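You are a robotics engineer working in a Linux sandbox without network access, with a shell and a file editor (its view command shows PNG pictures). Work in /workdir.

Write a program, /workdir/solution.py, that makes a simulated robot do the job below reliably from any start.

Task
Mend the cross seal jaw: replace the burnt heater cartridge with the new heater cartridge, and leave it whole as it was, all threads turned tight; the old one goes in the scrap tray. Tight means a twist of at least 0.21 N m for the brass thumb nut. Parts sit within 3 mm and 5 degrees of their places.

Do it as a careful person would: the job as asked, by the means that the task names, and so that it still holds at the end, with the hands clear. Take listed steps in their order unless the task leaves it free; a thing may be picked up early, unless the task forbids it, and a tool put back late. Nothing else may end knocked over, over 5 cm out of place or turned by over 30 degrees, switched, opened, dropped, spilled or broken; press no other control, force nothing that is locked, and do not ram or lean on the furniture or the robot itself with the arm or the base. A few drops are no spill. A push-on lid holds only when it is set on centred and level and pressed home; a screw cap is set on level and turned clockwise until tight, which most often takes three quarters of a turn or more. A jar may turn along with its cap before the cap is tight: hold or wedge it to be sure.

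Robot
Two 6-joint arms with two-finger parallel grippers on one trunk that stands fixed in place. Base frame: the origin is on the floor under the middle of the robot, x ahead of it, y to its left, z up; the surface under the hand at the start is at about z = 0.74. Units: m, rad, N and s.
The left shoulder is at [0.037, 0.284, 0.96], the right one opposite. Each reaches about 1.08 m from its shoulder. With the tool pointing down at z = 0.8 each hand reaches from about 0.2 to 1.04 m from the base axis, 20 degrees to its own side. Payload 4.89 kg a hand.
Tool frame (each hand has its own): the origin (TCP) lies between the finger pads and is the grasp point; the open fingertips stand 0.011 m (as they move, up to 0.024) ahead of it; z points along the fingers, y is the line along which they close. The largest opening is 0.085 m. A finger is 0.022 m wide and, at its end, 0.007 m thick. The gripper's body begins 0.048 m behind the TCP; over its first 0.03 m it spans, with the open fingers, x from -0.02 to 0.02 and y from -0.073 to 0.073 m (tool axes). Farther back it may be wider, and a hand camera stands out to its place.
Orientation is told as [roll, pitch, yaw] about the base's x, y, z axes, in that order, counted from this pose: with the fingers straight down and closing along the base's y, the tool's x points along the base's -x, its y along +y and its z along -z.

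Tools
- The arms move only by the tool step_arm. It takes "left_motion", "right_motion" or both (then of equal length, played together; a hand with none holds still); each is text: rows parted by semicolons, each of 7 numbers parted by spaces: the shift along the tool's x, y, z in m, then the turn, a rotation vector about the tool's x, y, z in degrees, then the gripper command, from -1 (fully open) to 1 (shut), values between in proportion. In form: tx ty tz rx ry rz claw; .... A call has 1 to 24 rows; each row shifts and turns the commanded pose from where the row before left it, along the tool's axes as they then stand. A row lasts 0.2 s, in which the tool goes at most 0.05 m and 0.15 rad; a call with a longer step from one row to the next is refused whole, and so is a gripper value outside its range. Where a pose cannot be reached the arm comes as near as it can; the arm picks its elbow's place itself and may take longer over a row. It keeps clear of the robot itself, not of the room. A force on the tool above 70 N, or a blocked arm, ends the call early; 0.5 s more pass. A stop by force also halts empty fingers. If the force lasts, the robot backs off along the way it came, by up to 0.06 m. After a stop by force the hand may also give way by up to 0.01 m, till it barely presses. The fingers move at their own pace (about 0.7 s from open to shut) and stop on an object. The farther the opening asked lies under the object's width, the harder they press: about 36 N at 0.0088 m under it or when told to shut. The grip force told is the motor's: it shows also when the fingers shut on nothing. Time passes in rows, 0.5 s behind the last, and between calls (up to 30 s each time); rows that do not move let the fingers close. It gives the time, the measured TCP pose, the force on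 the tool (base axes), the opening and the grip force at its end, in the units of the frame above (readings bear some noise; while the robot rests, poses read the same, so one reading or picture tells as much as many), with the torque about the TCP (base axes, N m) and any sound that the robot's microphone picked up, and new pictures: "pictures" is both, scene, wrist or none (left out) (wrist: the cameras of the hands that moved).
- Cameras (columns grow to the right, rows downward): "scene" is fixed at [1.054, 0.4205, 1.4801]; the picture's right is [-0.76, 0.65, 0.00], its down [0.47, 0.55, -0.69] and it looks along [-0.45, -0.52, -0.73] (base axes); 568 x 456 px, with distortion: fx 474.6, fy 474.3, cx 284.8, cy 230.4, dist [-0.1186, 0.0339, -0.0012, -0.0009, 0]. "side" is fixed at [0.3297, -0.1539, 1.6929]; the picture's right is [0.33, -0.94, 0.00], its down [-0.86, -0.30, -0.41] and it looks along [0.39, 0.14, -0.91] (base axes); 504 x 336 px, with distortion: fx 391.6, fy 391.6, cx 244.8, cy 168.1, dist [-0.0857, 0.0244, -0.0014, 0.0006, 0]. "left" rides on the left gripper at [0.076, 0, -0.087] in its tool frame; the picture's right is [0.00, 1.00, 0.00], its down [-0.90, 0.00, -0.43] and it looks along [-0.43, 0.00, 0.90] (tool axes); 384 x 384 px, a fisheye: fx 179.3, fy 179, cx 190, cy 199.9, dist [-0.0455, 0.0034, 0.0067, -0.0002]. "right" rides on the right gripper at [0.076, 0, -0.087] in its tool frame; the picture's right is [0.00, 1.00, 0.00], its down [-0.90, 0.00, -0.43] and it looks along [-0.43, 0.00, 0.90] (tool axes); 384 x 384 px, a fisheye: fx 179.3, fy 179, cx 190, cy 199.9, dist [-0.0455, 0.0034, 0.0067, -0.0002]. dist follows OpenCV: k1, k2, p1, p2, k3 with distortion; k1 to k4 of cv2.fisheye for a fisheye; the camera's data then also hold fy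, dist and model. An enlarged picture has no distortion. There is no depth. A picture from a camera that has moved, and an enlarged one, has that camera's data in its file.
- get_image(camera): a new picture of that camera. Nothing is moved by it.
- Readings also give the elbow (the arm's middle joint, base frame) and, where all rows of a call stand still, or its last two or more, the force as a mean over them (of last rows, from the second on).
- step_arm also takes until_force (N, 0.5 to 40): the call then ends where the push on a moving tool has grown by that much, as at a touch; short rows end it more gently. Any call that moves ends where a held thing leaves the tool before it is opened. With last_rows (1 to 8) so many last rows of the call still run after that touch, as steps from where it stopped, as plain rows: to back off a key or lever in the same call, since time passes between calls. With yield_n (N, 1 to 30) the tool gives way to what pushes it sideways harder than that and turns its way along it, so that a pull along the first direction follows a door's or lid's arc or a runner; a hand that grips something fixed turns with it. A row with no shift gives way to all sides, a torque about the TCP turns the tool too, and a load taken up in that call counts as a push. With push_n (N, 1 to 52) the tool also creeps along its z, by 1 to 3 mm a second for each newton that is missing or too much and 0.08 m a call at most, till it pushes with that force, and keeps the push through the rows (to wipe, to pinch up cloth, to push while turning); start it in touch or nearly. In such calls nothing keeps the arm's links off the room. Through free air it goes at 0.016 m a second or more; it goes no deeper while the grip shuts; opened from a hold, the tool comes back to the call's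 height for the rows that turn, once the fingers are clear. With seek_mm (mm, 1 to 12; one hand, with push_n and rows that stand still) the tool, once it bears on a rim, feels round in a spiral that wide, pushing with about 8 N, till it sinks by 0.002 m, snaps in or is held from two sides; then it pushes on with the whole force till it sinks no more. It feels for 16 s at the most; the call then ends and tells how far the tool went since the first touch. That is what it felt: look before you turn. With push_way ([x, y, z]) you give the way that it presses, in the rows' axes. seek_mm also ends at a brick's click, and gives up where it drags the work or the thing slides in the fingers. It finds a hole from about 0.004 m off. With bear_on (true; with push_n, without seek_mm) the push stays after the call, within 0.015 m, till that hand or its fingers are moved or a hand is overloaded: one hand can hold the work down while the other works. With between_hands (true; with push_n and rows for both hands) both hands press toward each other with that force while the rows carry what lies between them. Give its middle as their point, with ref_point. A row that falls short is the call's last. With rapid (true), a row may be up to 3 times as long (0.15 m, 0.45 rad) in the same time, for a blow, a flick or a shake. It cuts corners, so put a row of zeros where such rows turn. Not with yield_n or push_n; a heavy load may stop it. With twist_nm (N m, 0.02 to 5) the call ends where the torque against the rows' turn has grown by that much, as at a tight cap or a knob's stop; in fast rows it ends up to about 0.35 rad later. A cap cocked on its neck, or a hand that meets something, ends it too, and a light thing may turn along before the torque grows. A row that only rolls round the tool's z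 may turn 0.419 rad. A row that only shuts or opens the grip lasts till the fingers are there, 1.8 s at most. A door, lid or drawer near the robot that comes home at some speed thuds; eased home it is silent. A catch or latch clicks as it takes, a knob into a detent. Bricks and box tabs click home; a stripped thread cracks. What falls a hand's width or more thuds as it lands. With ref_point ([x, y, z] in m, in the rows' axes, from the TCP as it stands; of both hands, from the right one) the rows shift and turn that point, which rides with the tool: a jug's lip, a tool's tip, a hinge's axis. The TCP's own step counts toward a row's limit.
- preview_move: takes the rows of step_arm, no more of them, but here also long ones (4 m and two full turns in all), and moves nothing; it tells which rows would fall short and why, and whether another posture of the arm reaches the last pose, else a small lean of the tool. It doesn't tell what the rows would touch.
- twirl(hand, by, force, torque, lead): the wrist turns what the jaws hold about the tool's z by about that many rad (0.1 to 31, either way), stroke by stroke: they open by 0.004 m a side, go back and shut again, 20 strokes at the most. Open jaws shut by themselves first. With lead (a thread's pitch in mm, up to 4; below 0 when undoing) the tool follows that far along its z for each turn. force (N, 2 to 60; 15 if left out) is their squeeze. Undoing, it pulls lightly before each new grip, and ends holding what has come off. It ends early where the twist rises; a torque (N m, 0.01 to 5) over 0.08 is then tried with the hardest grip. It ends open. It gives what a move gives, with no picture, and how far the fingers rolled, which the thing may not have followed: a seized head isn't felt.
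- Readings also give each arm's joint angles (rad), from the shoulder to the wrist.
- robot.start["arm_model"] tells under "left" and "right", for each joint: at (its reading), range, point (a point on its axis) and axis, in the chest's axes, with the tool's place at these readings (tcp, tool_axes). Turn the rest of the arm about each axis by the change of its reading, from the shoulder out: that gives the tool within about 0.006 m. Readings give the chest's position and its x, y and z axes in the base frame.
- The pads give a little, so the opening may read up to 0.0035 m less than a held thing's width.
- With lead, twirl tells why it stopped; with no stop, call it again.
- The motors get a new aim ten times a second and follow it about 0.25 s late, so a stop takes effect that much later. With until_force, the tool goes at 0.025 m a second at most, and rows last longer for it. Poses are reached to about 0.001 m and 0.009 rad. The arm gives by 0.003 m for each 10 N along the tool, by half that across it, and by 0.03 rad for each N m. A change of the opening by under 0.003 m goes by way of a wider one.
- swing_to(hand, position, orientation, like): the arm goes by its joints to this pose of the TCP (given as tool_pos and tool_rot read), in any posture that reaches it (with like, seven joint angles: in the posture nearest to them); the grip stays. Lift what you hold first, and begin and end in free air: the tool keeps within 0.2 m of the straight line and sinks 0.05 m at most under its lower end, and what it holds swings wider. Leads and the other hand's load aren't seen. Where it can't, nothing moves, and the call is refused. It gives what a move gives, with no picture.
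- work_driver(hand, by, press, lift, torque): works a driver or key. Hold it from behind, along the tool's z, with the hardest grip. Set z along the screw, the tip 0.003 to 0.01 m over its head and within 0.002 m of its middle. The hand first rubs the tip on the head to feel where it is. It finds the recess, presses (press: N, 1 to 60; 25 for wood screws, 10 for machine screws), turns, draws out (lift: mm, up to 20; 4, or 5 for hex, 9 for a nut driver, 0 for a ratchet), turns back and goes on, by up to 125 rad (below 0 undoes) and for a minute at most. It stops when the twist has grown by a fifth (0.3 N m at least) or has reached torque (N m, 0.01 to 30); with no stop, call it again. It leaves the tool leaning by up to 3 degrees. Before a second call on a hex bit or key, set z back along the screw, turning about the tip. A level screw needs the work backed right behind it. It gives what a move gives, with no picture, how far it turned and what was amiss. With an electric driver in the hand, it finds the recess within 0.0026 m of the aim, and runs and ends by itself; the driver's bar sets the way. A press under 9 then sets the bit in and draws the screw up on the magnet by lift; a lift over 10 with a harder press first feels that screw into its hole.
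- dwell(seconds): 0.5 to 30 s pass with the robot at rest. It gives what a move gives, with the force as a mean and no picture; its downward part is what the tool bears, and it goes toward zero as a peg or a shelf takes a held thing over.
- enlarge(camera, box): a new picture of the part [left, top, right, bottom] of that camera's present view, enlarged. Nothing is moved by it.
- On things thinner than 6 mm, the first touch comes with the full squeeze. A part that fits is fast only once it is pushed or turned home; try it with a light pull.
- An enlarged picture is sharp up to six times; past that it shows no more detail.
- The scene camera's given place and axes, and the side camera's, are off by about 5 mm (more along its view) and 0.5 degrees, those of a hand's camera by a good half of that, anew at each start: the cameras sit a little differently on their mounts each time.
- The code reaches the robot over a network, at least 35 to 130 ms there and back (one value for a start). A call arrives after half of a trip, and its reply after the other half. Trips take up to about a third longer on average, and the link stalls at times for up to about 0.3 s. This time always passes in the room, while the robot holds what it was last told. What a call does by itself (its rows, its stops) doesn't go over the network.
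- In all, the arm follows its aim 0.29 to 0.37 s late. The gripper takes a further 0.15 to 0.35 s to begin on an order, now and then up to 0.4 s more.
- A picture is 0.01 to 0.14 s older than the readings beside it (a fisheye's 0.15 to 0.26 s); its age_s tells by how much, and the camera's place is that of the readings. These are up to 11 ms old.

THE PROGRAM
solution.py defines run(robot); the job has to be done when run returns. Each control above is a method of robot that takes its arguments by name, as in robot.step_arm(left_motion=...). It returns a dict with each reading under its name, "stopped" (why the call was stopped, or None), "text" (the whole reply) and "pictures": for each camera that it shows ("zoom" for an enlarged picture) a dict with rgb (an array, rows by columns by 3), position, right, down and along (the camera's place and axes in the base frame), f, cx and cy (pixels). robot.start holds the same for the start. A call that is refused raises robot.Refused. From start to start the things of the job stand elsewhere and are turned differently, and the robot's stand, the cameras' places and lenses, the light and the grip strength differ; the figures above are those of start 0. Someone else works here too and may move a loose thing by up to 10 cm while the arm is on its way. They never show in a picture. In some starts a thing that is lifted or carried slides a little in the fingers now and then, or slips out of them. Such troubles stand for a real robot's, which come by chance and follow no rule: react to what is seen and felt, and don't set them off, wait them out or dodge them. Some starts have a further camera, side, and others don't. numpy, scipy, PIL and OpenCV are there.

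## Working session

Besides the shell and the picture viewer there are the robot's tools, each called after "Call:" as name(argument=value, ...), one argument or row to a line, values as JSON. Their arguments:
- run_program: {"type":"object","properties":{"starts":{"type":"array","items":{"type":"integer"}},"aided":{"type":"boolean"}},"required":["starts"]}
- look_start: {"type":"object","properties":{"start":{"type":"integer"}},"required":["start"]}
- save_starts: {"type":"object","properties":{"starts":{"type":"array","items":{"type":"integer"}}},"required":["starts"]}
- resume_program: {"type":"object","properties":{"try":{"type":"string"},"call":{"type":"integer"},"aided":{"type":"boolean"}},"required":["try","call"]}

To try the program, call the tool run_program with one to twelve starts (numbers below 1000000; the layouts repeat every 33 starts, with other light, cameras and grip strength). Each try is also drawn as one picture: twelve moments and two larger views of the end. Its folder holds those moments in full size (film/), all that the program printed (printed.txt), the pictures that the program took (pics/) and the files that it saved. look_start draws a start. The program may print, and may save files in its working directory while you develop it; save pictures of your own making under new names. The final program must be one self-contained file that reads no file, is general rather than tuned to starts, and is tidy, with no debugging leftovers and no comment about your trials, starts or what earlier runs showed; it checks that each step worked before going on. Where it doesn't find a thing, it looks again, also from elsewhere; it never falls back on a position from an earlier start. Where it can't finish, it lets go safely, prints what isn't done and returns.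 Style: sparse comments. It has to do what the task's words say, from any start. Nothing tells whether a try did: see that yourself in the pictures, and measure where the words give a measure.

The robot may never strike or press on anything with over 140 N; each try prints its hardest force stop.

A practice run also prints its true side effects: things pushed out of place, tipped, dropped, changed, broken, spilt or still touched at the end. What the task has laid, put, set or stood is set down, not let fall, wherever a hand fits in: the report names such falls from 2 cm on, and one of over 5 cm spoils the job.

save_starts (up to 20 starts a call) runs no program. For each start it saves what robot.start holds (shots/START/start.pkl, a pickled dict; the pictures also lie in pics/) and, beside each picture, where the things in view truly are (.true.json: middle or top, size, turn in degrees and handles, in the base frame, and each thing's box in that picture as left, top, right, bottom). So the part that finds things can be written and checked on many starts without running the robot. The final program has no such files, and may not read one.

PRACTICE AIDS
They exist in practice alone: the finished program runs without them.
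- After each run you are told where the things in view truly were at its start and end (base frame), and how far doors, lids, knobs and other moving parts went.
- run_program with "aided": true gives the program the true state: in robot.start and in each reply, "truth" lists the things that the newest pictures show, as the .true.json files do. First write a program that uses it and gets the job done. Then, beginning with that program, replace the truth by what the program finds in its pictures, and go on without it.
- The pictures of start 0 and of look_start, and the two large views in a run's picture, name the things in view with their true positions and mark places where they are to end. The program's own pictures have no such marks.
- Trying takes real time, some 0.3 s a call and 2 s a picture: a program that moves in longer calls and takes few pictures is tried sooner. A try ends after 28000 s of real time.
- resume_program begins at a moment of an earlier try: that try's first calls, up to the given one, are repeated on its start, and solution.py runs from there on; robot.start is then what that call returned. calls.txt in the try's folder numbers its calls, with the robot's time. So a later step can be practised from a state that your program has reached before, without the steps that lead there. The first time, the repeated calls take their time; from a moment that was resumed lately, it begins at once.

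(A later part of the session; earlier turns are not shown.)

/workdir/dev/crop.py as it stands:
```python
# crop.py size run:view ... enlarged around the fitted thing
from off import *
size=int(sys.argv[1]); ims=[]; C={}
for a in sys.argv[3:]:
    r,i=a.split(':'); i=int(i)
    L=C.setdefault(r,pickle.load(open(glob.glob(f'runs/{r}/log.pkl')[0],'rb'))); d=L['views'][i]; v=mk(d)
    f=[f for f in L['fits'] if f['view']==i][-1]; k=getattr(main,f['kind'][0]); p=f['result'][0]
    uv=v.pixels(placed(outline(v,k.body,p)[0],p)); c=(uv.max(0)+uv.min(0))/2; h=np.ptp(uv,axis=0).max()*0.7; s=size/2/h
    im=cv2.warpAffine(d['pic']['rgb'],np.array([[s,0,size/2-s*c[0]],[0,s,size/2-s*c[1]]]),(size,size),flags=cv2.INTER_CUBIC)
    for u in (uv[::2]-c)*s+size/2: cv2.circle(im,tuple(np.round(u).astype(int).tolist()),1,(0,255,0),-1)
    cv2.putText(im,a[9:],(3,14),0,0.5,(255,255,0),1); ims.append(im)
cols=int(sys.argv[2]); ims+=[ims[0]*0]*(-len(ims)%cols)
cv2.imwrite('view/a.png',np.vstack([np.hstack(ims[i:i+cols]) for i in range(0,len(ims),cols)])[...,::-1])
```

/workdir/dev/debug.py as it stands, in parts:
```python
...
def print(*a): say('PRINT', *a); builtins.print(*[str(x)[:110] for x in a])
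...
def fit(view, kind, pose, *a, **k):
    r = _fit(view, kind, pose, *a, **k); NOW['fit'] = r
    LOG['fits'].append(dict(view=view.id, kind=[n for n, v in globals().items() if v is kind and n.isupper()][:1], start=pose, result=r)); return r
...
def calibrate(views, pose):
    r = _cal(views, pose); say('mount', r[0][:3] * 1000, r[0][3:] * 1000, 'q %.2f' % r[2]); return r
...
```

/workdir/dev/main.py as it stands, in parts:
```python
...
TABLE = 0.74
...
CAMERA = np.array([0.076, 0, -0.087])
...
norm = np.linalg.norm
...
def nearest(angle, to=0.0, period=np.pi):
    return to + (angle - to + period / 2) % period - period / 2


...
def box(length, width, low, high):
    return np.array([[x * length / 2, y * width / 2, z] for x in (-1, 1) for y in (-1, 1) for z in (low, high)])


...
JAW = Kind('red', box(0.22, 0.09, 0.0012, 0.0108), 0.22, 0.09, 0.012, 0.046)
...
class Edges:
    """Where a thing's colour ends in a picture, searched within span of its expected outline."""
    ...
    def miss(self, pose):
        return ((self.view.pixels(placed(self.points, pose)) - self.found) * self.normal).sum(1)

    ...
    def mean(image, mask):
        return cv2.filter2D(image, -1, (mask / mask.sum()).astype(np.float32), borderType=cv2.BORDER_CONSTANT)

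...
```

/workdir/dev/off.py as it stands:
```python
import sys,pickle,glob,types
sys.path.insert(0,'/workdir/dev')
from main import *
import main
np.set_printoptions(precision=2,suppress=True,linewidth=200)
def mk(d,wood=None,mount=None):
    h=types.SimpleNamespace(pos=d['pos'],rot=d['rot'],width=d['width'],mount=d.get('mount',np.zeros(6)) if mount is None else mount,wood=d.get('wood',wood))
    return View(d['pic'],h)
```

```bash
cd /workdir && cat runs/023_start38/log.txt | cut -c1-190 | head -120; ls runs/023_start38
```

```text
   0.0 == survey
  14.7  see v2 jaw (0.710 0.212 -45) q 0.99 moved 2.4 err [-0.2  2. ] -0.3 tilt 0 
  31.9 mount [-0.2 -2.9  1.8] [ 2.8  1.6 -7.4] q 0.24
  31.9 PRINT the views of the jaw do not agree; trying again
  43.3  see v12 jaw (0.710 0.212 -45) q 0.99 moved 0.2 err [-0.4  1.9] -0.3 tilt 0 
  60.5 mount [ 0.2 -2.4  1.9] [ 4.9  0.  -5.4] q 0.83
  60.5 == bring_near
  60.5 == take_off thumb nut
  63.9  see v20 jaw (0.707 0.211 -45) q 0.98 moved 0.2 err [ 0.1 -0.7] -0.1 tilt 0 
 144.6  fast False
 146.5  lifted thumb nut w 0.0295 off [ 0.5  0.  26.1] in hand [ 0.1  0.2 17.6] tilt 0
 157.1  down True (0.590 0.335)
 157.1 == take_off thumb nut
 161.2  see v21 jaw (0.707 0.209 -45) q 0.95 moved 1.1 err [-0.7 -1.5] -0.1 tilt 0 
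 241.8  fast False
 262.4  lifted thumb nut w 0.0299 off [-0.2  0.  27.3] in hand [ 0.8  0.6 17.6] tilt 1
 273.1  down True (0.680 0.085)
 273.1 == take_off ceramic bush
 277.1  see v22 jaw (0.707 0.210 -45) q 0.97 moved 0.9 err [ 0.6 -0.1] 0.7 tilt 0 
 288.9  lifted ceramic bush w 0.022 off [-1.3 -0.  26.2] in hand [-0.9  0.  18.6] tilt 0
 297.6  down True (0.580 0.190)
 297.6 == take_off ceramic bush
 299.7  see v23 jaw (0.707 0.209 -45) q 0.98 moved 1.1 err [ 0.4 -1.2] 0.6 tilt 0 
 314.1  lifted ceramic bush w 0.0222 off [ 0.8 -0.  26.1] in hand [ 0.2  0.1 18.2] tilt 0
 322.8  down True (0.815 0.080)
 322.8 == take_off crimp bar
 324.9  see v24 jaw (0.707 0.210 -45) q 0.98 moved 0.6 err [0.1 0. ] 0.7 tilt 0 
 339.2  lifted crimp bar w 0.0339 off [ 0.9 -0.  26.9] in hand [ 1.1 -0.7 18.4] tilt 0
 348.1  down True (0.735 0.330)
 348.1 == scrap
 350.0  see v25 jaw (0.707 0.210 -45) q 0.97 moved 0.3 err [-0.  -0.3] 0.8 tilt 0 
 363.1    STOP stopped in row 11 (left hand): the held thing left the tool; the commanded pose is now the measured one
 363.1 PRINT the burnt cartridge slipped out of the fingers; trying again
 366.6  see v26 jaw (0.707 0.210 -45) q 1.00 moved 0.6 err [-0.1  0.2] 0.7 tilt 0 
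 381.1  lifted burnt cartridge w 0.0126 off [ 0.9  0.  28.2] in hand [ 1.6  0.3 21.6] tilt 30
 384.9    SLID burnt cartridge [ 1.6  0.3 21.6] -> [ 0.9  0.5 23.9] tilt 30 w 0.0126
 384.9  see v27 scrap tray (0.705 -0.040 0) q 0.91 moved 5.1 err [ 1.  -0.6] 0.4 tilt 0 
 393.3  down True (0.705 -0.040)
 394.2 == put_on new cartridge
 399.1  see v28 new cartridge (0.707 0.447 -37) q 0.94 moved 4.3 err [-0.1  0.2] 0.0 tilt 0 
 409.2  shut left [707.5 447.3 768.2] 0.0125 [-0.1 -0.1  0.1]
 410.8  lifted new cartridge w 0.0125 off [ 0.1 -0.  28.2] in hand [ 0.6  0.6 22.8] tilt 0
 413.1  see v29 jaw (0.707 0.210 -45) q 1.00 moved 0.1 err [-0.1  0.2] 0.8 tilt 0 
 420.1  sink True dz 0.1 F [-0.5  0.4  2.5] in hand [ 0.2  0.5 22.3] tilt 0
 423.8 == put_on crimp bar
 425.6  see v30 crimp bar (0.733 0.332 -45) q 0.98 moved 0.5 err [0.4 0.4] -0.1 tilt 0 
 436.1  shut left [732.5 330.7 766. ] 0.034 [0.1 0.4 0.4]
 437.8  lifted crimp bar w 0.034 off [ 0.3  0.  26. ] in hand [-0.5 -0.1 17.7] tilt 0
 439.6  see v31 jaw (0.707 0.210 -45) q 0.97 moved 0.2 err [0.1 0.3] 0.7 tilt 0 
 450.9  sink True dz -0.4 F [-0.8 -0.4 -0.5] in hand [-0.4  0.1 17.1] tilt 0
 454.5 == put_on ceramic bush
 456.4  see v32 ceramic bush (0.580 0.190 -45) q 0.98 moved 1.4 err [0.7 0.2] 0.0 tilt 0 
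 466.0  shut left [579.2 189.5 766.2] 0.0223 [-0.1  0.1  0.1]
 467.7  lifted ceramic bush w 0.0223 off [-0.2  0.  26.2] in hand [-0.5  0.1 18.2] tilt 0
 469.4  see v33 jaw (0.708 0.210 -45) q 0.97 moved 0.6 err [-0.5  0.2] 0.7 tilt 0 
 475.9  sink True dz -0.2 F [0.8 2.8 1.8] in hand [-0.8  0.2 18.3] tilt 0
 479.3 == put_on ceramic bush
 481.6  see v34 ceramic bush (0.815 0.080 -45) q 1.00 moved 0.2 err [0.6 0.1] 0.0 tilt 0 
 493.2  shut left [814.7  79.8 765.7] 0.0216 [0.  0.1 0.2]
 494.9  lifted ceramic bush w 0.0216 off [-0.2 -0.  25.7] in hand [-0.1 -0.3 17.6] tilt 0
 496.5  see v35 jaw (0.707 0.209 -45) q 0.96 moved 0.9 err [-0.3 -0.6] 0.6 tilt 0 
 506.9  sink True dz 0.2 F [ 2.5  0.8 -0.6] in hand [-0.4  0.2 17.7] tilt 0
 510.1 == put_on thumb nut
 514.3  see v36 thumb nut (0.589 0.334 68) q 0.99 moved 1.3 err [1.6 0.6] 0.0 tilt 0 
 525.8  shut left [589.9 333.7 765.9] 0.0297 [ 0.  -0.  -0.1]
 527.4  lifted thumb nut w 0.0297 off [ 0.3  0.  25.9] in hand [-0.8  0.2 16.8] tilt 1
 530.9  see v37 jaw (0.707 0.210 -45) q 0.97 moved 1.0 err [-0.2  0.3] 0.7 tilt 0 
 541.0  sink True dz -1.0 F [ 3.  -2.1  0.8] in hand [-0.3 -0.3 17.2] tilt 0
 547.2  fast True
 625.7  tight z 0.8309
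 627.1 == put_on thumb nut
 630.6  see v38 thumb nut (0.680 0.085 68) q 1.00 moved 1.9 err [1.7 0.5] 0.0 tilt 0 
 641.4  shut left [680.2  84.1 765.6] 0.0297 [-0.1 -0.1  0.1]
 643.1  lifted thumb nut w 0.0297 off [-0.3  0.  25.6] in hand [-2.2 -0.1 16.9] tilt 1
 646.7  see v39 jaw (0.707 0.209 -45) q 0.95 moved 0.9 err [-0.3 -0.6] -0.3 tilt 0 
 659.2  sink False dz 5.2 F [-0.3  0.2 -0.6] in hand [-2.1 -0.2 16.4] tilt 1
 664.8  sink True dz -1.4 F [0.1 0.2 0.1] in hand [-2.1 -0.3 16.8] tilt 0
 670.9  fast True
 752.3  tight z 0.8303
 753.8 == put_back
 753.8 PRINT Done: the new cartridge is in, both nuts are tight, the burnt one is in the scrap tray.
calls.txt
film
film.png
log.pkl
log.txt
pics
printed.txt
solution.py
```

View /workdir/start0/pics/000_scene.png

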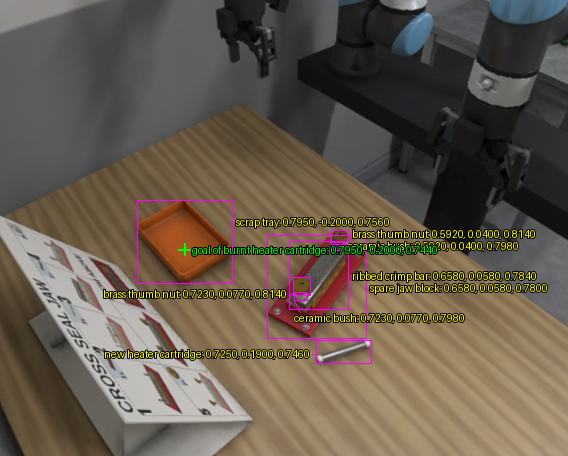

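```bash
cd /workdir && cat > dev/ev.py <<'E'
# re-fit logged views: ev.py KIND...
from off import *
TR={'JAW':'jaw block','TRAY':'scrap tray','NEW':'new heater','BURNT':'burnt heater','BAR':'crimp bar','BUSH':'bush','NUT':'thumb nut'}
def cases(kind,pat='runs/0[2-9]*/log.pkl'):
    for p in sorted(glob.glob(pat)):
        try: L=pickle.load(open(p,'rb'))
        except Exception: continue
        for f in L.get('fits',[]):
            d=L['views'][f['view']]
            if f['kind']==[kind]:
                c=[t for t in d['truth'] if TR[kind] in t['name'] and 'centre' in t]
                t=min(c,key=lambda t:norm(np.array(t['centre'][:2])-f['result'][0][:2])) if c else None
                yield p.split('/')[1]+':%d'%f['view'],d,f,t
if __name__=='__main__':
  for kind in sys.argv[1:]:
    E=[]
    for n,d,f,t in cases(kind):
        if t is None: continue
        p,q=fit(mk(d),getattr(main,kind),f['start'])[:2]
        e=((p[:3]-t['centre'])*[1,1,0]@d['rot'])[:2]*1000
        if kind!='JAW': print(kind,n,e,'%.2f'%q,d['side'],d['mount'].any())
        if q>0.6 and d['mount'].any(): E.append(e)
    print(kind,'mean',np.mean(E,0),'sd',np.std(E,0),len(E))
E
cd /workdir && python dev/ev.py NUT BUSH BAR NEW BURNT JAW TRAY; python dev/crop.py 300 4 023_start38:32 023_start38:34 023_start38:36 023_start38:38 023_start38:28 023_start38:30 023_start38:26 023_start38:29
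```

```text
NUT 023_start0:30 [0.54 0.42] 1.00 left True
NUT 023_start0:32 [0.71 0.5 ] 1.00 left True
NUT 023_start38:36 [1.57 0.56] 0.99 left True
NUT 023_start38:38 [1.68 0.47] 1.00 left True
NUT mean [1.12 0.48] sd [0.51 0.05] 4
BUSH 023_start0:26 [0.83 1.  ] 0.91 left True
BUSH 023_start0:28 [ 1.53 -0.  ] 0.86 left True
BUSH 023_start38:32 [0.68 0.24] 0.98 left True
BUSH 023_start38:34 [0.62 0.1 ] 1.00 left True
BUSH mean [0.92 0.33] sd [0.37 0.39] 4
BAR 023_start0:24 [0.23 0.3 ] 0.89 left True
BAR 023_start110:25 [ 0.36 -0.22] 0.92 left True
BAR 023_start110:27 [-0.26 -0.21] 0.93 left True
BAR 023_start110:29 [-0.82 -0.31] 0.91 left True
BAR 023_start110:31 [ 0.22 -0.47] 0.93 left True
BAR 023_start110:33 [-0.17  0.12] 0.91 left True
BAR 023_start110:35 [ 0.23 -0.37] 0.95 left True
BAR 023_start38:30 [0.35 0.43] 0.98 left True
BAR mean [ 0.02 -0.09] sd [0.38 0.31] 8
NEW 023_start0:22 [0.52 0.32] 0.66 left True
NEW 023_start110:20 [ 0.39 -0.43] 0.86 left True
NEW 023_start110:21 [ 0.46 -0.1 ] 0.82 left True
NEW 023_start110:22 [ 4.53 -8.07] 0.85 left True
NEW 023_start110:23 [ 9.21 -0.4 ] 0.74 left True
NEW 023_start38:28 [-0.07  0.19] 0.94 left True
NEW mean [ 2.51 -1.41] sd [3.37 2.99] 6
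BURNT 020_start0:17 [0.14 0.45] 1.00 right False
BURNT 020_start0:18 [ 31.38 -56.13] 0.00 right False
BURNT 020_start0:20 [0.44 0.44] 0.82 right False
BURNT 020_start0:21 [0.48 0.53] 0.76 right False
BURNT 020_start0:22 [0.34 0.62] 0.80 right False
BURNT 020_start0:23 [0.58 0.38] 0.78 right False
BURNT 020_start0:24 [0.47 0.37] 0.81 right False
BURNT 020_start0:25 [0.51 0.27] 0.79 right False
BURNT 023_start0:17 [0.65 1.17] 1.00 right False
BURNT 023_start110:17 [-0.17  0.64] 0.99 right False
BURNT mean nan sd nan 0
JAW mean [ 0.02 -0.12] sd [0.58 0.45] 50
TRAY 023_start0:18 [ 0.92 20.26] 0.25 right False
TRAY 023_start0:20 [0.59 1.19] 0.89 right False
TRAY 023_start0:21 [0.86 1.28] 0.89 right False
TRAY 023_start110:18 [1.88 0.07] 0.89 right False
TRAY 023_start110:19 [ 2.07 -0.08] 0.89 right False
TRAY 023_start38:27 [ 1.01 -0.63] 0.91 left True
TRAY mean [ 1.01 -0.63] sd [0. 0.] 1
numpy/_core/fromnumeric.py:3860: RuntimeWarning: Mean of empty slice.
  return _methods._mean(a, axis=axis, dtype=dtype,
numpy/_core/_methods.py:144: RuntimeWarning: invalid value encountered in scalar divide
  ret = ret.dtype.type(ret / rcount)
numpy/_core/_methods.py:222: RuntimeWarning: Degrees of freedom <= 0 for slice
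  ret = _var(a, axis=axis, dtype=dtype, out=out, ddof=ddof,
numpy/_core/_methods.py:180: RuntimeWarning: invalid value encountered in divide
  arrmean = um.true_divide(arrmean, div, out=arrmean,
numpy/_core/_methods.py:214: RuntimeWarning: invalid value encountered in scalar divide
  ret = ret.dtype.type(ret / rcount)
```

View /workdir/view/a.png

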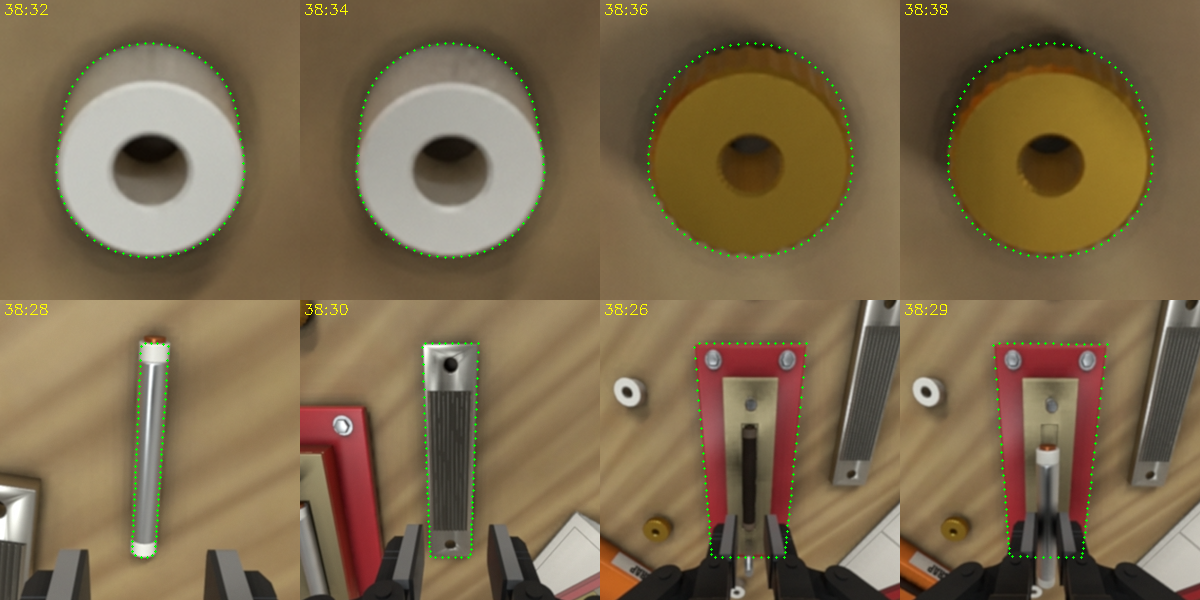

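```bash
cd /workdir && cat > dev/t6.py <<'E'
from ev import *
for kind in ('NUT','BUSH','BAR','JAW'):
  R=[]
  for n,d,f,t in cases(kind,'runs/023*/log.pkl'):
    if t is None or not d['mount'].any(): continue
    v=mk(d); k=getattr(main,kind); p=np.r_[t['centre'][:2],TABLE,nearest(np.radians(t['yaw']),f['result'][0][3])]
    e=Edges(v,k,p,0.003); m=-e.miss(p)*1000; nn=e.normal/norm(e.normal,axis=1)[:,None]
    r=[np.median(m[nn@u>0.8]) if (nn@u>0.8).any() else np.nan for u in ([0,-1],[0,1],[1,0],[-1,0])]
    R.append(r)
    if kind in('NUT','BUSH'): print(kind,n,np.array(r),t['centre'][2],t['size'],t['tilt'])
  print(kind,'out: near far right left',np.nanmean(R,0),np.nanstd(R,0))
E
python dev/t6.py
```

```text
NUT 023_start0:30 [ 0.14 -0.83  0.24 -0.72] 0.748 [0.03, 0.03, 0.017] 0
NUT 023_start0:32 [ 0.34 -1.07  0.37 -0.85] 0.748 [0.03, 0.03, 0.017] 0
NUT 023_start38:36 [ 1.02 -1.96  0.53 -0.7 ] 0.748 [0.03, 0.03, 0.017] 0
NUT 023_start38:38 [ 1.2  -1.91  0.53 -0.46] 0.748 [0.03, 0.03, 0.017] 0
NUT out: near far right left [ 0.67 -1.44  0.42 -0.68] [0.45 0.5  0.12 0.14]
BUSH 023_start0:26 [ 0.85 -0.97  0.97 -1.32] 0.748 [0.022, 0.022, 0.016] 0
BUSH 023_start0:28 [ 1.32 -1.53  0.03 -0.49] 0.748 [0.022, 0.022, 0.016] 0
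BUSH 023_start38:32 [ 0.67 -0.7   0.16 -0.38] 0.748 [0.022, 0.022, 0.016] 0
BUSH 023_start38:34 [ 0.59 -0.58  0.15 -0.15] 0.748 [0.022, 0.022, 0.016] 0
BUSH out: near far right left [ 0.86 -0.95  0.33 -0.58] [0.28 0.37 0.38 0.44]
BAR out: near far right left [-0.13 -1.29 -0.13 -0.02] [0.56 0.29 0.33 0.28]
JAW out: near far right left [-0.04  0.6  -0.22  0.43] [1.   0.85 0.52 0.55]
```

```bash
cd /workdir && cat > dev/t7.py <<'E'
from ev import *
import itertools
runs=['023_start0','023_start38','023_start110','023_start35']
data={}
for r in runs:
    L=pickle.load(open(f'runs/{r}/log.pkl','rb')); fitted={f['view'] for f in L['fits']}
    ids=[i for i,d in enumerate(L['views']) if i not in fitted and d['pic'].get('model')!='fisheye' and d['side']=='left'][-7:]
    p0=[f for f in L['fits'] if f['view']==ids[0]-1][-1]['result'][0]
    data[r]=(L,ids,p0,{k:[c for c in cases(k,f'runs/{r}/log.pkl') if c[3] and c[1]['mount'].any()] for k in ('NUT','BUSH','BAR','JAW','NEW')})
for low,top,ln,wd in [(0.0012,0.0108,.22,.09),(0.004,0.0108,.22,.09),(0.006,0.0108,.22,.09),(0.004,0.012,.22,.09),(0.006,0.012,.22,.09),(0.0108,0.0108,.22,.09),(0.004,0.009,.22,.09)]:
    main.JAW=main.JAW._replace(body=box(ln,wd,low,top)); E={}; Q=[]
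    for r,(L,ids,p0,C) in data.items():
        m,p,q=main.calibrate([mk(L['views'][i]) for i in ids],p0); Q.append(q)
        for k,cs in C.items():
            for n,d,f,t in cs:
                p,q=fit(mk(d,mount=m),getattr(main,k),f['start'])[:2]; e=((p[:3]-t['centre'])*[1,1,0]@d['rot'])[:2]*1000
                if q>0.6 and norm(e)<4: E.setdefault(k,[]).append(e)
    print(low,top,np.array(Q),' '.join('%s %s±%s'%(k,np.mean(e,0),np.std(e,0)) for k,e in E.items()))
E
python dev/t7.py
```

```text
0.0012 0.0108 [0.95 0.83 0.93 0.98] NUT [1.12 0.48]±[0.51 0.05] BUSH [0.92 0.33]±[0.37 0.39] BAR [ 0.02 -0.09]±[0.38 0.31] JAW [-0.04 -0.15]±[0.58 0.43] NEW [ 0.32 -0.  ]±[0.23 0.29]
0.004 0.0108 [0.94 0.82 0.88 0.94] NUT [0.82 0.53]±[0.58 0.06] BUSH [0.62 0.38]±[0.31 0.38] BAR [-0.16 -0.03]±[0.37 0.3 ] JAW [-0.12 -0.11]±[0.57 0.37] NEW [0.1  0.04]±[0.22 0.28]
0.006 0.0108 [0.53 0.79 0.88 0.65] NUT [0.65 0.57]±[0.62 0.05] BUSH [0.45 0.42]±[0.29 0.39] BAR [-0.29  0.02]±[0.37 0.3 ] JAW [-0.2  -0.07]±[0.59 0.37] NEW [-0.04  0.09]±[0.21 0.28]
0.004 0.012 [0.94 0.8  0.88 0.95] NUT [0.51 0.52]±[0.55 0.06] BUSH [0.29 0.38]±[0.33 0.39] BAR [-0.06 -0.05]±[0.37 0.3 ] JAW [-0.07 -0.12]±[0.56 0.4 ] NEW [-0.22  0.1 ]±[0.2  0.32]
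0.006 0.012 [0.94 0.76 0.88 0.82] NUT [0.31 0.55]±[0.6  0.07] BUSH [0.1  0.41]±[0.29 0.39] BAR [-0.18 -0.01]±[0.36 0.3 ] JAW [-0.14 -0.09]±[0.57 0.37] NEW [-0.38 -0.31]±[0.18 0.92]
0.0108 0.0108 [0.36 0.13 0.7  0.64] NUT [0.32 0.65]±[0.83 0.09] BUSH [0.12 0.49]±[0.25 0.45] BAR [-0.74  0.14]±[0.42 0.28] JAW [-0.4  -0.01]±[0.84 0.42] NEW [-0.51 -0.16]±[0.21 0.69]
0.004 0.009 [0.59 0.8  0.88 0.66] NUT [1.3  0.55]±[0.62 0.05] BUSH [1.13 0.38]±[0.29 0.38] BAR [-0.36  0.01]±[0.37 0.31] JAW [-0.19 -0.08]±[0.58 0.37] NEW [0.59 0.06]±[0.19 0.25]
```

```bash
cd /workdir && sed -n '/== scrap/,$p' runs/023_start110/log.txt | cut -c1-170 | head -60; grep -h -E "SLID|MOVED" runs/02*/log.txt | cut -c1-170; cat runs/023_start110/printed.txt | head -30; ls runs/023_start110
```

```text
 329.0 == scrap
 332.3  see v15 jaw (0.791 0.077 -71) q 0.98 moved 0.2 err [-0.7 -0.3] 0.4 tilt 0 
 345.5  lifted burnt cartridge w 0.0125 off [ 0.3  0.  28.4] in hand [ 1.1  0.1 22.2] tilt 2
 347.6    SLID burnt cartridge [ 1.1  0.1 22.2] -> [ 0.5  0.3 22.8] tilt 0 w 0.0125
 355.3  down True (0.580 0.145)
 366.0  see v17 burnt cartridge (0.580 0.145 -71) q 0.99 moved 0.4 err [-0.2  0.6] 0.1 tilt 0 
 377.9  shut right [579.9 144.9 765.6] 0.0126 [0.1 0.2 0. ]
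 379.6  lifted burnt cartridge w 0.0126 off [ 0.2 -0.  25.6] in hand [ 1.1 -0.3 19. ] tilt 0
 385.3  see v18 scrap tray (0.745 -0.202 89) q 0.89 moved 7.2 err [1.9 0.1] -0.2 tilt 0 
 386.8  see v19 scrap tray (0.745 -0.202 89) q 0.89 moved 0.2 err [ 2.1 -0.1] -0.3 tilt 0 
 396.0  down True (0.745 -0.202)
 401.5 == put_on new cartridge
 406.0  see v20 new cartridge (0.637 0.044 36) q 0.86 moved 6.9 err [ 0.4 -0.4] -0.1 tilt 0 
 407.5  see v21 new cartridge (0.637 0.045 36) q 0.82 moved 0.3 err [ 0.5 -0.1] -0.1 tilt 0 
 420.4  shut left [635.8  43.9 768.6] 0.0124 [ 0.2  0.1 -0.1]
 422.1  lifted new cartridge w 0.0124 off [-1.2  0.  28.6] in hand [-1.  -0.3 22.3] tilt 1
 424.1    MOVED new heater cartridge [638.  44. 848.] -143.0 -> [637.  43. 747.] 164.0 tilt 4 hand at 123 mm step_arm
 424.1 PRINT the new cartridge slipped out of the fingers; trying again
 424.8    STOP stopped in row 1 (left hand): the held thing left the tool; the commanded pose is now the measured one
 424.8 PRINT the way of the left hand was blocked; trying again
 426.2  see v22 new cartridge (0.628 0.045 -16) q 0.85 moved 8.1 err [ 4.5 -8.1] -0.7 tilt 4 
 429.3  see v23 new cartridge (0.628 0.045 -16) q 0.74 moved 0.5 err [ 9.2 -0.4] -0.0 tilt 4 
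 438.9  shut left [629.1  45.3 768.7] 0.0125 [ 0.1 -0.3  0.1]
 440.6  lifted new cartridge w 0.0125 off [ 0.9 -0.  28.7] in hand [-8.   0.  22.6] tilt 4
 444.4  see v24 jaw (0.791 0.077 -71) q 1.00 moved 0.2 err [-0.6 -0.2] 0.5 tilt 0 
 455.2  sink True dz 1.6 F [-0.3  0.4  4.2] in hand [-8.   0.5 22.4] tilt 3
 458.7 == put_on crimp bar
 461.0  see v25 crimp bar (0.830 0.280 -68) q 0.92 moved 0.1 err [ 0.4 -0.2] 0.5 tilt 0 
 473.3  shut left [829.6 279.7 766.4] 0.034 [0.5 0.1 0.3]
 475.0  lifted crimp bar w 0.034 off [ 0.5  0.  26.4] in hand [ 0.5 -0.  17.3] tilt 0
 477.4  see v26 jaw (0.791 0.077 -71) q 0.97 moved 0.4 err [-1.1 -0.2] 0.5 tilt 0 
 483.4    SLID crimp bar [ 0.4 -0.5 17.5] -> [-0.2  0.2 17.9] tilt 2 w 0.034
 495.1  sink False dz 8.2 F [-0.4  0.3 -2.8] in hand [ 0.8 -0.1 17.7] tilt 4
 507.9  sink False dz 8.1 F [ 0.1  0.1 -3.1] in hand [ 0.8  0.3 17.6] tilt 5
 516.9    SLID crimp bar [ 0.9 -0.  17.5] -> [ 0.8  0.1 17.5] tilt 0 w 0.034
 521.6  sink False dz 43.8 F [-0.3 -0.1 -2.7] in hand [ 0.6 -0.6 17.3] tilt 0
 531.6  sink False dz 43.5 F [-0.4  0.5 -2.8] in hand [ 0.4  0.  17. ] tilt 0
 540.6  sink False dz 44.0 F [-0.2 -0.1 -2.5] in hand [ 1.  -0.1 17.5] tilt 0
 550.6  sink False dz 43.9 F [-0.6  0.4 -2.8] in hand [-0.2 -0.1 17.4] tilt 0
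 559.5  sink False dz 43.9 F [-0.2  0.1 -4. ] in hand [ 0.1  0.3 17.4] tilt 0
 560.7 PRINT the crimp bar did not go into its place; trying again
 571.2  down True (0.605 0.080)
 572.6  see v27 crimp bar (0.605 0.080 -71) q 0.93 moved 0.4 err [-0.3 -0.2] 0.9 tilt 0 
 584.6  shut left [604.9  79.9 766.5] 0.034 [0.1 0.  0.1]
 586.3  lifted crimp bar w 0.034 off [-0.1 -0.  26.5] in hand [-0.  -0.2 17.4] tilt 0
 588.5  see v28 jaw (0.791 0.077 -71) q 0.98 moved 0.4 err [-0.8 -0. ] 0.5 tilt 0 
 607.4    SLID crimp bar [-0.4 -0.6 18. ] -> [-0.4 -0.4 17.3] tilt 3 w 0.034
 615.6  sink False dz 8.7 F [-0.7 -0.2 -4.2] in hand [ 0.1 -0.4 18.2] tilt 4
 638.2  sink False dz 8.0 F [-0.4  0.6 -3. ] in hand [ 0.1  0.4 17.5] tilt 4
 643.6    SLID crimp bar [ 0.  -0.  17.8] -> [-0.7 -0.2 18.3] tilt 2 w 0.034
 647.1    SLID crimp bar [-0.7 -0.3 17.8] -> [-0.1 -0.1 17.8] tilt 0 w 0.034
 655.3  sink False dz 43.9 F [-0.4  0.1 -2.7] in hand [-0.7 -0.1 17.4] tilt 0
 664.6  sink False dz 43.9 F [-0.3  0.7 -2.5] in hand [-0.4 -0.  17.4] tilt 0
 672.6    SLID crimp bar [-0.3  0.1 17.7] -> [-1.1 -0.  17.7] tilt 7 w 0.034
 684.5  sink False dz 26.9 F [ 2.1  1.  -3.5] in hand [-0.6  0.4 17.4] tilt 6
 691.6    SLID crimp bar [-1.  -0.2 18.3] -> [-0.2  0.3 17.4] tilt 0 w 0.034
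 696.2  sink False dz 44.2 F [-0.   0.2 -2.5] in hand [-0.5 -0.3 17.7] tilt 0
 705.5  sink False dz 44.0 F [-0.5  0.1 -2.7] in hand [ 0.1  0.1 17.5] tilt 0
 706.7 PRINT the crimp bar did not go into its place; trying again
 717.3  down True (0.605 0.080)
 347.6    SLID burnt cartridge [ 1.1  0.1 22.2] -> [ 0.5  0.3 22.8] tilt 0 w 0.0125
 424.1    MOVED new heater cartridge [638.  44. 848.] -143.0 -> [637.  43. 747.] 164.0 tilt 4 hand at 123 mm step_arm
 483.4    SLID crimp bar [ 0.4 -0.5 17.5] -> [-0.2  0.2 17.9] tilt 2 w 0.034
 516.9    SLID crimp bar [ 0.9 -0.  17.5] -> [ 0.8  0.1 17.5] tilt 0 w 0.034
 607.4    SLID crimp bar [-0.4 -0.6 18. ] -> [-0.4 -0.4 17.3] tilt 3 w 0.034
 643.6    SLID crimp bar [ 0.  -0.  17.8] -> [-0.7 -0.2 18.3] tilt 2 w 0.034
 647.1    SLID crimp bar [-0.7 -0.3 17.8] -> [-0.1 -0.1 17.8] tilt 0 w 0.034
 672.6    SLID crimp bar [-0.3  0.1 17.7] -> [-1.1 -0.  17.7] tilt 7 w 0.034
 691.6    SLID crimp bar [-1.  -0.2 18.3] -> [-0.2  0.3 17.4] tilt 0 w 0.034
 743.1    SLID crimp bar [ 0.5 -0.4 17.2] -> [-0.  -0.4 17.6] tilt 3 w 0.0341
 753.3    SLID crimp bar [ 0.8 -0.2 17.4] -> [ 0.8 -0.  17.9] tilt 1 w 0.0341
 777.5    SLID crimp bar [-0.2  0.2 17.9] -> [ 0.5 -0.2 17.4] tilt 5 w 0.0341
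 796.3    SLID crimp bar [ 0.8 -0.4 17.7] -> [ 1.   0.1 17.9] tilt 1 w 0.0341
 799.7    SLID crimp bar [ 0.4 -0.2 18. ] -> [ 0.2 -0.4 17.4] tilt 3 w 0.0341
 806.6    SLID crimp bar [ 0.1 -0.4 17.5] -> [ 0.1  0.3 17.7] tilt 5 w 0.0341
 827.2    SLID crimp bar [ 0.5  0.3 17.4] -> [ 0.4  0.3 16.9] tilt 0 w 0.0341
 875.1    SLID crimp bar [-0.7  0.2 20.5] -> [ 0.1  0.3 19.8] tilt 5 w 0.0341
 894.5    SLID crimp bar [-0.4  0.1 20.3] -> [-0.4 -0.1 20.4] tilt 1 w 0.0341
 902.1    SLID crimp bar [-0.9  0.1 20.7] -> [-0.7  0.3 20.1] tilt 2 w 0.0341
 905.6    SLID crimp bar [-0.4  0.3 20.2] -> [ 0.   0.1 19.8] tilt 4 w 0.0341
 929.0    SLID crimp bar [-0.8  0.2 20.3] -> [-0.   0.4 19.8] tilt 5 w 0.0341
 944.6    SLID crimp bar [-0.6  0.4 19.9] -> [-0.7 -0.2 20.2] tilt 6 w 0.0341
 994.9    SLID crimp bar [-0.5  0.2 20.1] -> [ 0.   0.3 20. ] tilt 1 w 0.0341
1045.2    SLID crimp bar [-0.9  0.3 18.2] -> [-1.1 -0.3 17.5] tilt 2 w 0.034
1048.7    SLID crimp bar [-0.9 -0.4 18.2] -> [-0.4  0.  17.1] tilt 5 w 0.034
1077.9    SLID crimp bar [-1.4 -0.  18.1] -> [-0.3 -0.1 17.8] tilt 1 w 0.034
1155.2    SLID crimp bar [-0.1 -0.5 17.5] -> [-0.1  0.2 20.6] tilt 0 w 0.0338
1184.2    SLID crimp bar [-0.3  0.4 20.9] -> [ 0.3  0.1 19.9] tilt 5 w 0.0338
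1195.2    SLID crimp bar [ 0.3  0.4 20.1] -> [-0.5  0.4 20.7] tilt 0 w 0.0338
1210.5    SLID crimp bar [-0.2  0.3 19.9] -> [-0.  -0.1 20.4] tilt 2 w 0.0338
1214.0    SLID crimp bar [ 0.4 -0.4 20.9] -> [-0.   0.4 20. ] tilt 5 w 0.0338
1223.7    SLID crimp bar [ 0.4  0.2 20.5] -> [ 0.4 -0.  20. ] tilt 2 w 0.0338
 384.9    SLID burnt cartridge [ 1.6  0.3 21.6] -> [ 0.9  0.5 23.9] tilt 30 w 0.0126
the new cartridge slipped out of the fingers; trying again
the way of the left hand was blocked; trying again
the crimp bar did not go into its place; trying again
the crimp bar did not go into its place; trying again
the crimp bar did not go into its place; trying again
the crimp bar did not go into its place; trying again
the crimp bar did not go into its place; trying again
the crimp bar did not go into its place; trying again
Stopped: it went wrong again and again. Not done: fit the crimp bar; fit the ceramic bush; fit the ceramic bus
calls.txt
film
film.png
log.pkl
log.txt
pics
printed.txt
solution.py
```

```bash
cd /workdir && cat > dev/t8.py <<'E'
from ev import *
L=pickle.load(open('runs/023_start38/log.pkl','rb'))
for i in range(2,24):
    d=L['views'][i]; p=d['pic']
    print(i,d['t'],(np.array(p['position'])-d['pos'])@d['rot']*1000-CAMERA*1000, np.array(p['position'])*1000-(d['pos']+d['rot']@CAMERA)*1000, np.array([p[k] for k in('right','along')]).dot(d['rot']).ravel()*1000,p.get('age_s'))
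print(p.keys())
E
python dev/t8.py; sed -n 1,12p runs/023_start38/calls.txt | cut -c1-200; ls runs/023_start38/pics | head -5; grep -n "enlarge" -r dev/*.py | head
```

```text
2 14.7 [-0.79  0.77  0.35] [ 1.1  -0.07 -0.35] [  -1.3   999.94    1.2  -429.89   -1.69  902.86] 0.233
3 17.6 [-0.97 -0.2   0.45] [ 0.97 -0.2  -0.45] [  -1.7  1000.      0.6  -429.69   -1.3   902.96] 0.23
4 19.3 [-1.07 -0.05  0.55] [ 1.07 -0.05 -0.55] [   0.   1000.      0.9  -429.6    -0.84  903.06] 0.247
5 21.5 [-0.87 -0.05  0.15] [ 0.87 -0.05 -0.15] [   0.5  1000.      0.8  -429.7    -0.44  902.96] 0.255
6 23.3 [-1.17 -0.1   0.65] [ 1.17 -0.1  -0.65] [  -1.3  1000.      1.   -429.59   -1.4   902.96] 0.249
7 26.3 [ 0.6  -1.12  0.45] [ 1.14 -0.57 -0.45] [  -1.1   999.95   -0.9  -430.04    0.32  902.86] 0.229
8 28.1 [ 0.62 -1.42  0.17] [ 1.43 -0.58 -0.17] [  -1.7   999.94   -1.19 -428.84    0.33  903.39] 0.237
9 31.9 [0.03 1.36 0.46] [ 1.36 -0.01 -0.45] [  -1.19  999.98    0.8  -430.89   -1.27  902.44] 0.229
10 37.7 [-0.87 -0.3   0.35] [ 0.87 -0.3  -0.35] [  -0.9  1000.      0.7  -429.69   -1.    902.96] 0.241
11 39.7 [-0.97  0.2   0.65] [ 0.97  0.2  -0.65] [  -1.1  1000.      0.8  -429.49   -1.2   903.06] 0.246
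12 43.3 [-0.87  0.66  0.25] [ 1.08 -0.15 -0.25] [  -1.79  999.99    1.2  -431.02   -1.78  902.36] 0.237
13 46.0 [-0.67 -0.15  0.75] [ 0.67 -0.15 -0.75] [  -1.7  1000.      0.4  -429.69   -1.16  903.06] 0.233
14 47.8 [-0.67  0.15 -0.15] [0.67 0.15 0.15] [  -1.7  1000.      0.6  -429.99   -1.16  902.86] 0.227
15 50.0 [-0.87 -0.15 -0.05] [ 0.87 -0.15  0.05] [  -1.8  1000.      0.4  -430.29   -1.06  902.66] 0.232
16 51.8 [-0.87 -0.35  0.45] [ 0.87 -0.35 -0.45] [  -1.8  1000.      0.6  -430.09   -1.36  902.76] 0.239
17 54.8 [ 0.42 -1.24  0.26] [ 1.25 -0.38 -0.27] [  -0.61  999.94    0.4  -429.18   -0.65  903.2 ] 0.243
18 56.5 [ 0.55 -1.29  0.45] [ 1.31 -0.51 -0.45] [  -0.6   999.94   -0.3  -430.     -0.13  902.84] 0.247
19 60.5 [-0.03  1.2   0.4 ] [ 1.2  -0.06 -0.4 ] [  -0.8  1000.03    1.9  -431.11   -2.04  902.31] 0.249
20 63.9 [-0.62  0.55  0.4 ] [ 0.83 -0.05 -0.4 ] [  -0.97 1000.      2.1  -430.62   -2.42  902.51] 0.243
21 161.2 [-0.59  0.36  0.15] [ 0.67 -0.16 -0.15] [  -1.32 1000.02    0.1  -430.57   -0.66  902.57] 0.251
22 277.1 [-0.69  0.61  0.19] [ 0.92 -0.06 -0.19] [  -0.11 1000.      0.   -429.14   -0.1   903.23] 0.244
23 299.7 [-0.72  0.64  0.15] [ 0.96 -0.06 -0.15] [  -1.38  999.96    0.   -430.84   -0.61  902.37] 0.245
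dict_keys(['position', 'right', 'down', 'along', 'f', 'cx', 'cy', 'age_s', 'rgb'])
1 2.1 s step_arm
2 4.6 s step_arm
3 4.8 s get_image
4 10.7 s step_arm
5 10.8 s get_image
6 12.4 s step_arm
7 14.7 s step_arm
8 14.7 s enlarge
9 16.3 s step_arm
10 17.6 s step_arm
11 17.6 s enlarge
12 19.3 s step_arm
000_left.json
000_left.png
000_right.json
000_right.png
000_scene.json
dev/base.py:45:    return robot.enlarge(camera=cam,box=[int(u-half),int(v-half),int(u+half),int(v+half)])
dev/base.py:53:    return robot.enlarge(camera=h,box=box)
dev/base.py:108:    a.mv(a.p+[0,0,0.03],step=0.006,hold=2); a.log('up'); robot.enlarge(camera=a.h,box=[90,120,290,320])
dev/crop.py:1:# crop.py size run:view ... enlarged around the fitted thing
dev/exp.py:35:    o=robot.enlarge(camera=a.side,box=box); keep(a,tag,o,'zoom'); DATA[-1]['box']=box
dev/main.py:413:        reply = self.robot.enlarge(camera=self.side, box=[int(v) for v in (*middle - half, *middle + half)])
```

```bash
cd /workdir && ls shots | tr '\n' ' '; python - <<'E'
import json,glob,numpy as np
seen={}
for d in glob.glob('shots/*'):
    s=int(d.split('/')[1]); T={}
    for f in glob.glob(d+'/**/*.true.json',recursive=True):
        j=json.load(open(f)); j=j if isinstance(j,list) else j.get('things',j)
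        for t in j:
            if 'centre' in t: T[t['name']]=t
    seen.setdefault(s%33,T)
for l,T in sorted(seen.items()):
    J=[t for n,t in T.items() if 'jaw block' in n][0]; c=np.array(J['centre'][:2]); a=np.radians(J['yaw']); u=np.array([np.cos(a),np.sin(a)])*0.068
    r=lambda p,s:np.linalg.norm(p-[0.06,0.42*s])
    tr=np.array(T['scrap tray']['centre'][:2]); nw=np.array([t for n,t in T.items() if 'new' in n][0]['centre'][:2])
    print(l,c,J['yaw'],'L %.3f (%.3f) R %.3f | tray'%(r(c,1),max(r(c+u,1),r(c-u,1)),r(c,-1)),tr,'R %.2f new'%r(tr,-1),nw,'L %.2f R %.2f'%(r(nw,1),r(nw,-1)))
E
```

```text
0 1 10 11 12 13 14 15 16 17 18 19 2 20 21 22 23 24 25 26 27 28 29 3 30 31 32 4 5 6 7 8 9 0 [0.658 0.058] -164.0 L 0.699 (0.747) R 0.766 | tray [ 0.795 -0.2  ] R 0.77 new [0.725 0.19 ] L 0.70 R 0.90Traceback (most recent call last):
  File "<stdin>", line 13, in <module>
KeyError: 'scrap tray'
```

```bash
cd /workdir && python - <<'E'
import json,glob,numpy as np
seen={}
for d in glob.glob('shots/*'):
    s=int(d.split('/')[1]); T={}
    for f in glob.glob(d+'/**/*.true.json',recursive=True):
        j=json.load(open(f)); j=j if isinstance(j,list) else j.get('things',j)
        for t in j:
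            if 'centre' in t: T[t['name']]=t
    seen.setdefault(s%33,T)
for l,T in sorted(seen.items()):
    g=lambda k:next((t for n,t in T.items() if k in n),dict(centre=[np.nan]*3,yaw=np.nan))
    J=g('jaw block'); c=np.array(J['centre'][:2]); a=np.radians(J['yaw']); u=np.array([np.cos(a),np.sin(a)])*0.068
    r=lambda p,s:np.linalg.norm(p-[0.06,0.42*s])
    tr=np.array(g('scrap')['centre'][:2]); nw=np.array(g('new')['centre'][:2])
    print(l,c,J['yaw'],'L %.3f (%.3f) R %.3f | tray'%(r(c,1),max(r(c+u,1),r(c-u,1)),r(c,-1)),tr,'R %.2f new'%r(tr,-1),nw,'L %.2f R %.2f'%(r(nw,1),r(nw,-1)))
E
```

```text
0 [0.658 0.058] -164.0 L 0.699 (0.747) R 0.766 | tray [ 0.795 -0.2  ] R 0.77 new [0.725 0.19 ] L 0.70 R 0.90
1 [0.878 0.053] -88.0 L 0.897 (0.929) R 0.945 | tray [nan nan] R nan new [0.841 0.251] L 0.80 R 1.03
2 [ 0.871 -0.044] -131.0 L 0.934 (0.950) R 0.894 | tray [nan nan] R nan new [0.775 0.228] L 0.74 R 0.96
3 [0.673 0.019] -133.0 L 0.733 (0.747) R 0.754 | tray [ 0.795 -0.25 ] R 0.75 new [0.582 0.231] L 0.56 R 0.83
4 [0.904 0.22 ] -113.0 L 0.867 (0.881) R 1.059 | tray [nan nan] R nan new [0.82  0.045] L 0.85 R 0.89
5 [0.708 0.211] -45.0 L 0.681 (0.742) R 0.904 | tray [ 0.706 -0.039] R 0.75 new [0.707 0.447] L 0.65 R 1.08
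6 [0.765 0.068] -111.0 L 0.788 (0.797) R 0.857 | tray [ 0.745 -0.2  ] R 0.72 new [0.847 0.354] L 0.79 R 1.10
7 [0.876 0.131] -84.0 L 0.866 (0.897) R 0.985 | tray [ 0.845 -0.2  ] R 0.82 new [0.74  0.071] L 0.76 R 0.84
8 [0.633 0.138] -74.0 L 0.639 (0.686) R 0.800 | tray [ 0.745 -0.2  ] R 0.72 new [0.761 0.178] L 0.74 R 0.92
9 [0.808 0.164] -76.0 L 0.791 (0.829) R 0.949 | tray [ 0.845 -0.2  ] R 0.82 new [0.87  0.401] L 0.81 R 1.15
10 [0.711 0.092] -96.0 L 0.729 (0.756) R 0.828 | tray [nan nan] R nan new [0.832 0.206] L 0.80 R 0.99
11 [0.793 0.077] -73.0 L 0.809 (0.856) R 0.886 | tray [ 0.745 -0.2  ] R 0.72 new [0.637 0.045] L 0.69 R 0.74
12 [0.603 0.077] -65.0 L 0.642 (0.700) R 0.736 | tray [ 0.825 -0.02 ] R 0.86 new [0.846 0.16 ] L 0.83 R 0.98
13 [ 0.743 -0.024] -56.0 L 0.815 (0.878) R 0.789 | tray [ 0.845 -0.25 ] R 0.80 new [0.865 0.228] L 0.83 R 1.03
14 [0.854 0.064] -90.0 L 0.870 (0.900) R 0.930 | tray [ 0.845 -0.2  ] R 0.82 new [0.77  0.116] L 0.77 R 0.89
15 [0.823 0.143] -90.0 L 0.812 (0.837) R 0.948 | tray [ 0.895 -0.2  ] R 0.86 new [0.937 0.217] L 0.90 R 1.08
16 [0.723 0.235] -65.0 L 0.688 (0.734) R 0.932 | tray [nan nan] R nan new [0.903 0.134] L 0.89 R 1.01
17 [0.78  0.026] -91.0 L 0.821 (0.854) R 0.847 | tray [ 0.895 -0.25 ] R 0.85 new [0.934 0.238] L 0.89 R 1.09
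18 [0.705 0.037] -127.0 L 0.750 (0.761) R 0.790 | tray [ 0.745 -0.25 ] R 0.71 new [0.772 0.215] L 0.74 R 0.95
19 [0.795 0.112] -46.0 L 0.797 (0.860) R 0.907 | tray [ 0.895 -0.2  ] R 0.86 new [0.795 0.34 ] L 0.74 R 1.06
20 [0.741 0.053] -140.0 L 0.774 (0.801) R 0.829 | tray [ 0.718 -0.17 ] R 0.70 new [0.646 0.212] L 0.62 R 0.86
21 [0.664 0.045] -51.0 L 0.711 (0.775) R 0.762 | tray [ 0.845 -0.2  ] R 0.82 new [0.911 0.105] L 0.91 R 1.00
22 [0.824 0.068] -65.0 L 0.841 (0.894) R 0.907 | tray [ 0.845 -0.2  ] R 0.82 new [0.848 0.308] L 0.80 R 1.07
23 [0.728 0.046] -112.0 L 0.766 (0.777) R 0.814 | tray [ 0.745 -0.2  ] R 0.72 new [0.69  0.255] L 0.65 R 0.92
24 [0.86  0.137] -12.0 L 0.849 (0.916) R 0.975 | tray [nan nan] R nan new [0.644 0.33 ] L 0.59 R 0.95
25 [0.644 0.   ] -37.0 L 0.719 (0.787) R 0.719 | tray [ 0.745 -0.25 ] R 0.71 new [0.669 0.268] L 0.63 R 0.92
26 [0.887 0.198] -160.0 L 0.856 (0.913) R 1.032 | tray [ 0.895 -0.2  ] R 0.86 new [0.85  0.357] L 0.79 R 1.11
27 [0.812 0.096] -104.0 L 0.819 (0.833) R 0.912 | tray [nan nan] R nan new [0.682 0.239] L 0.65 R 0.91
28 [0.834 0.125] -37.0 L 0.828 (0.894) R 0.947 | tray [ 0.845 -0.2  ] R 0.82 new [0.725 0.275] L 0.68 R 0.96
29 [0.857 0.133] -136.0 L 0.847 (0.879) R 0.970 | tray [ 0.845 -0.2  ] R 0.82 new [0.889 0.33 ] L 0.83 R 1.12
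30 [0.706 0.063] -26.0 L 0.738 (0.806) R 0.807 | tray [ 0.845 -0.2  ] R 0.82 new [0.789 0.279] L 0.74 R 1.01
31 [0.853 0.09 ] -120.0 L 0.859 (0.870) R 0.943 | tray [ 0.845 -0.2  ] R 0.82 new [0.811 0.27 ] L 0.77 R 1.02
32 [0.671 0.079] -118.0 L 0.700 (0.704) R 0.789 | tray [ 0.745 -0.2  ] R 0.72 new [0.522 0.192] L 0.52 R 0.77
```

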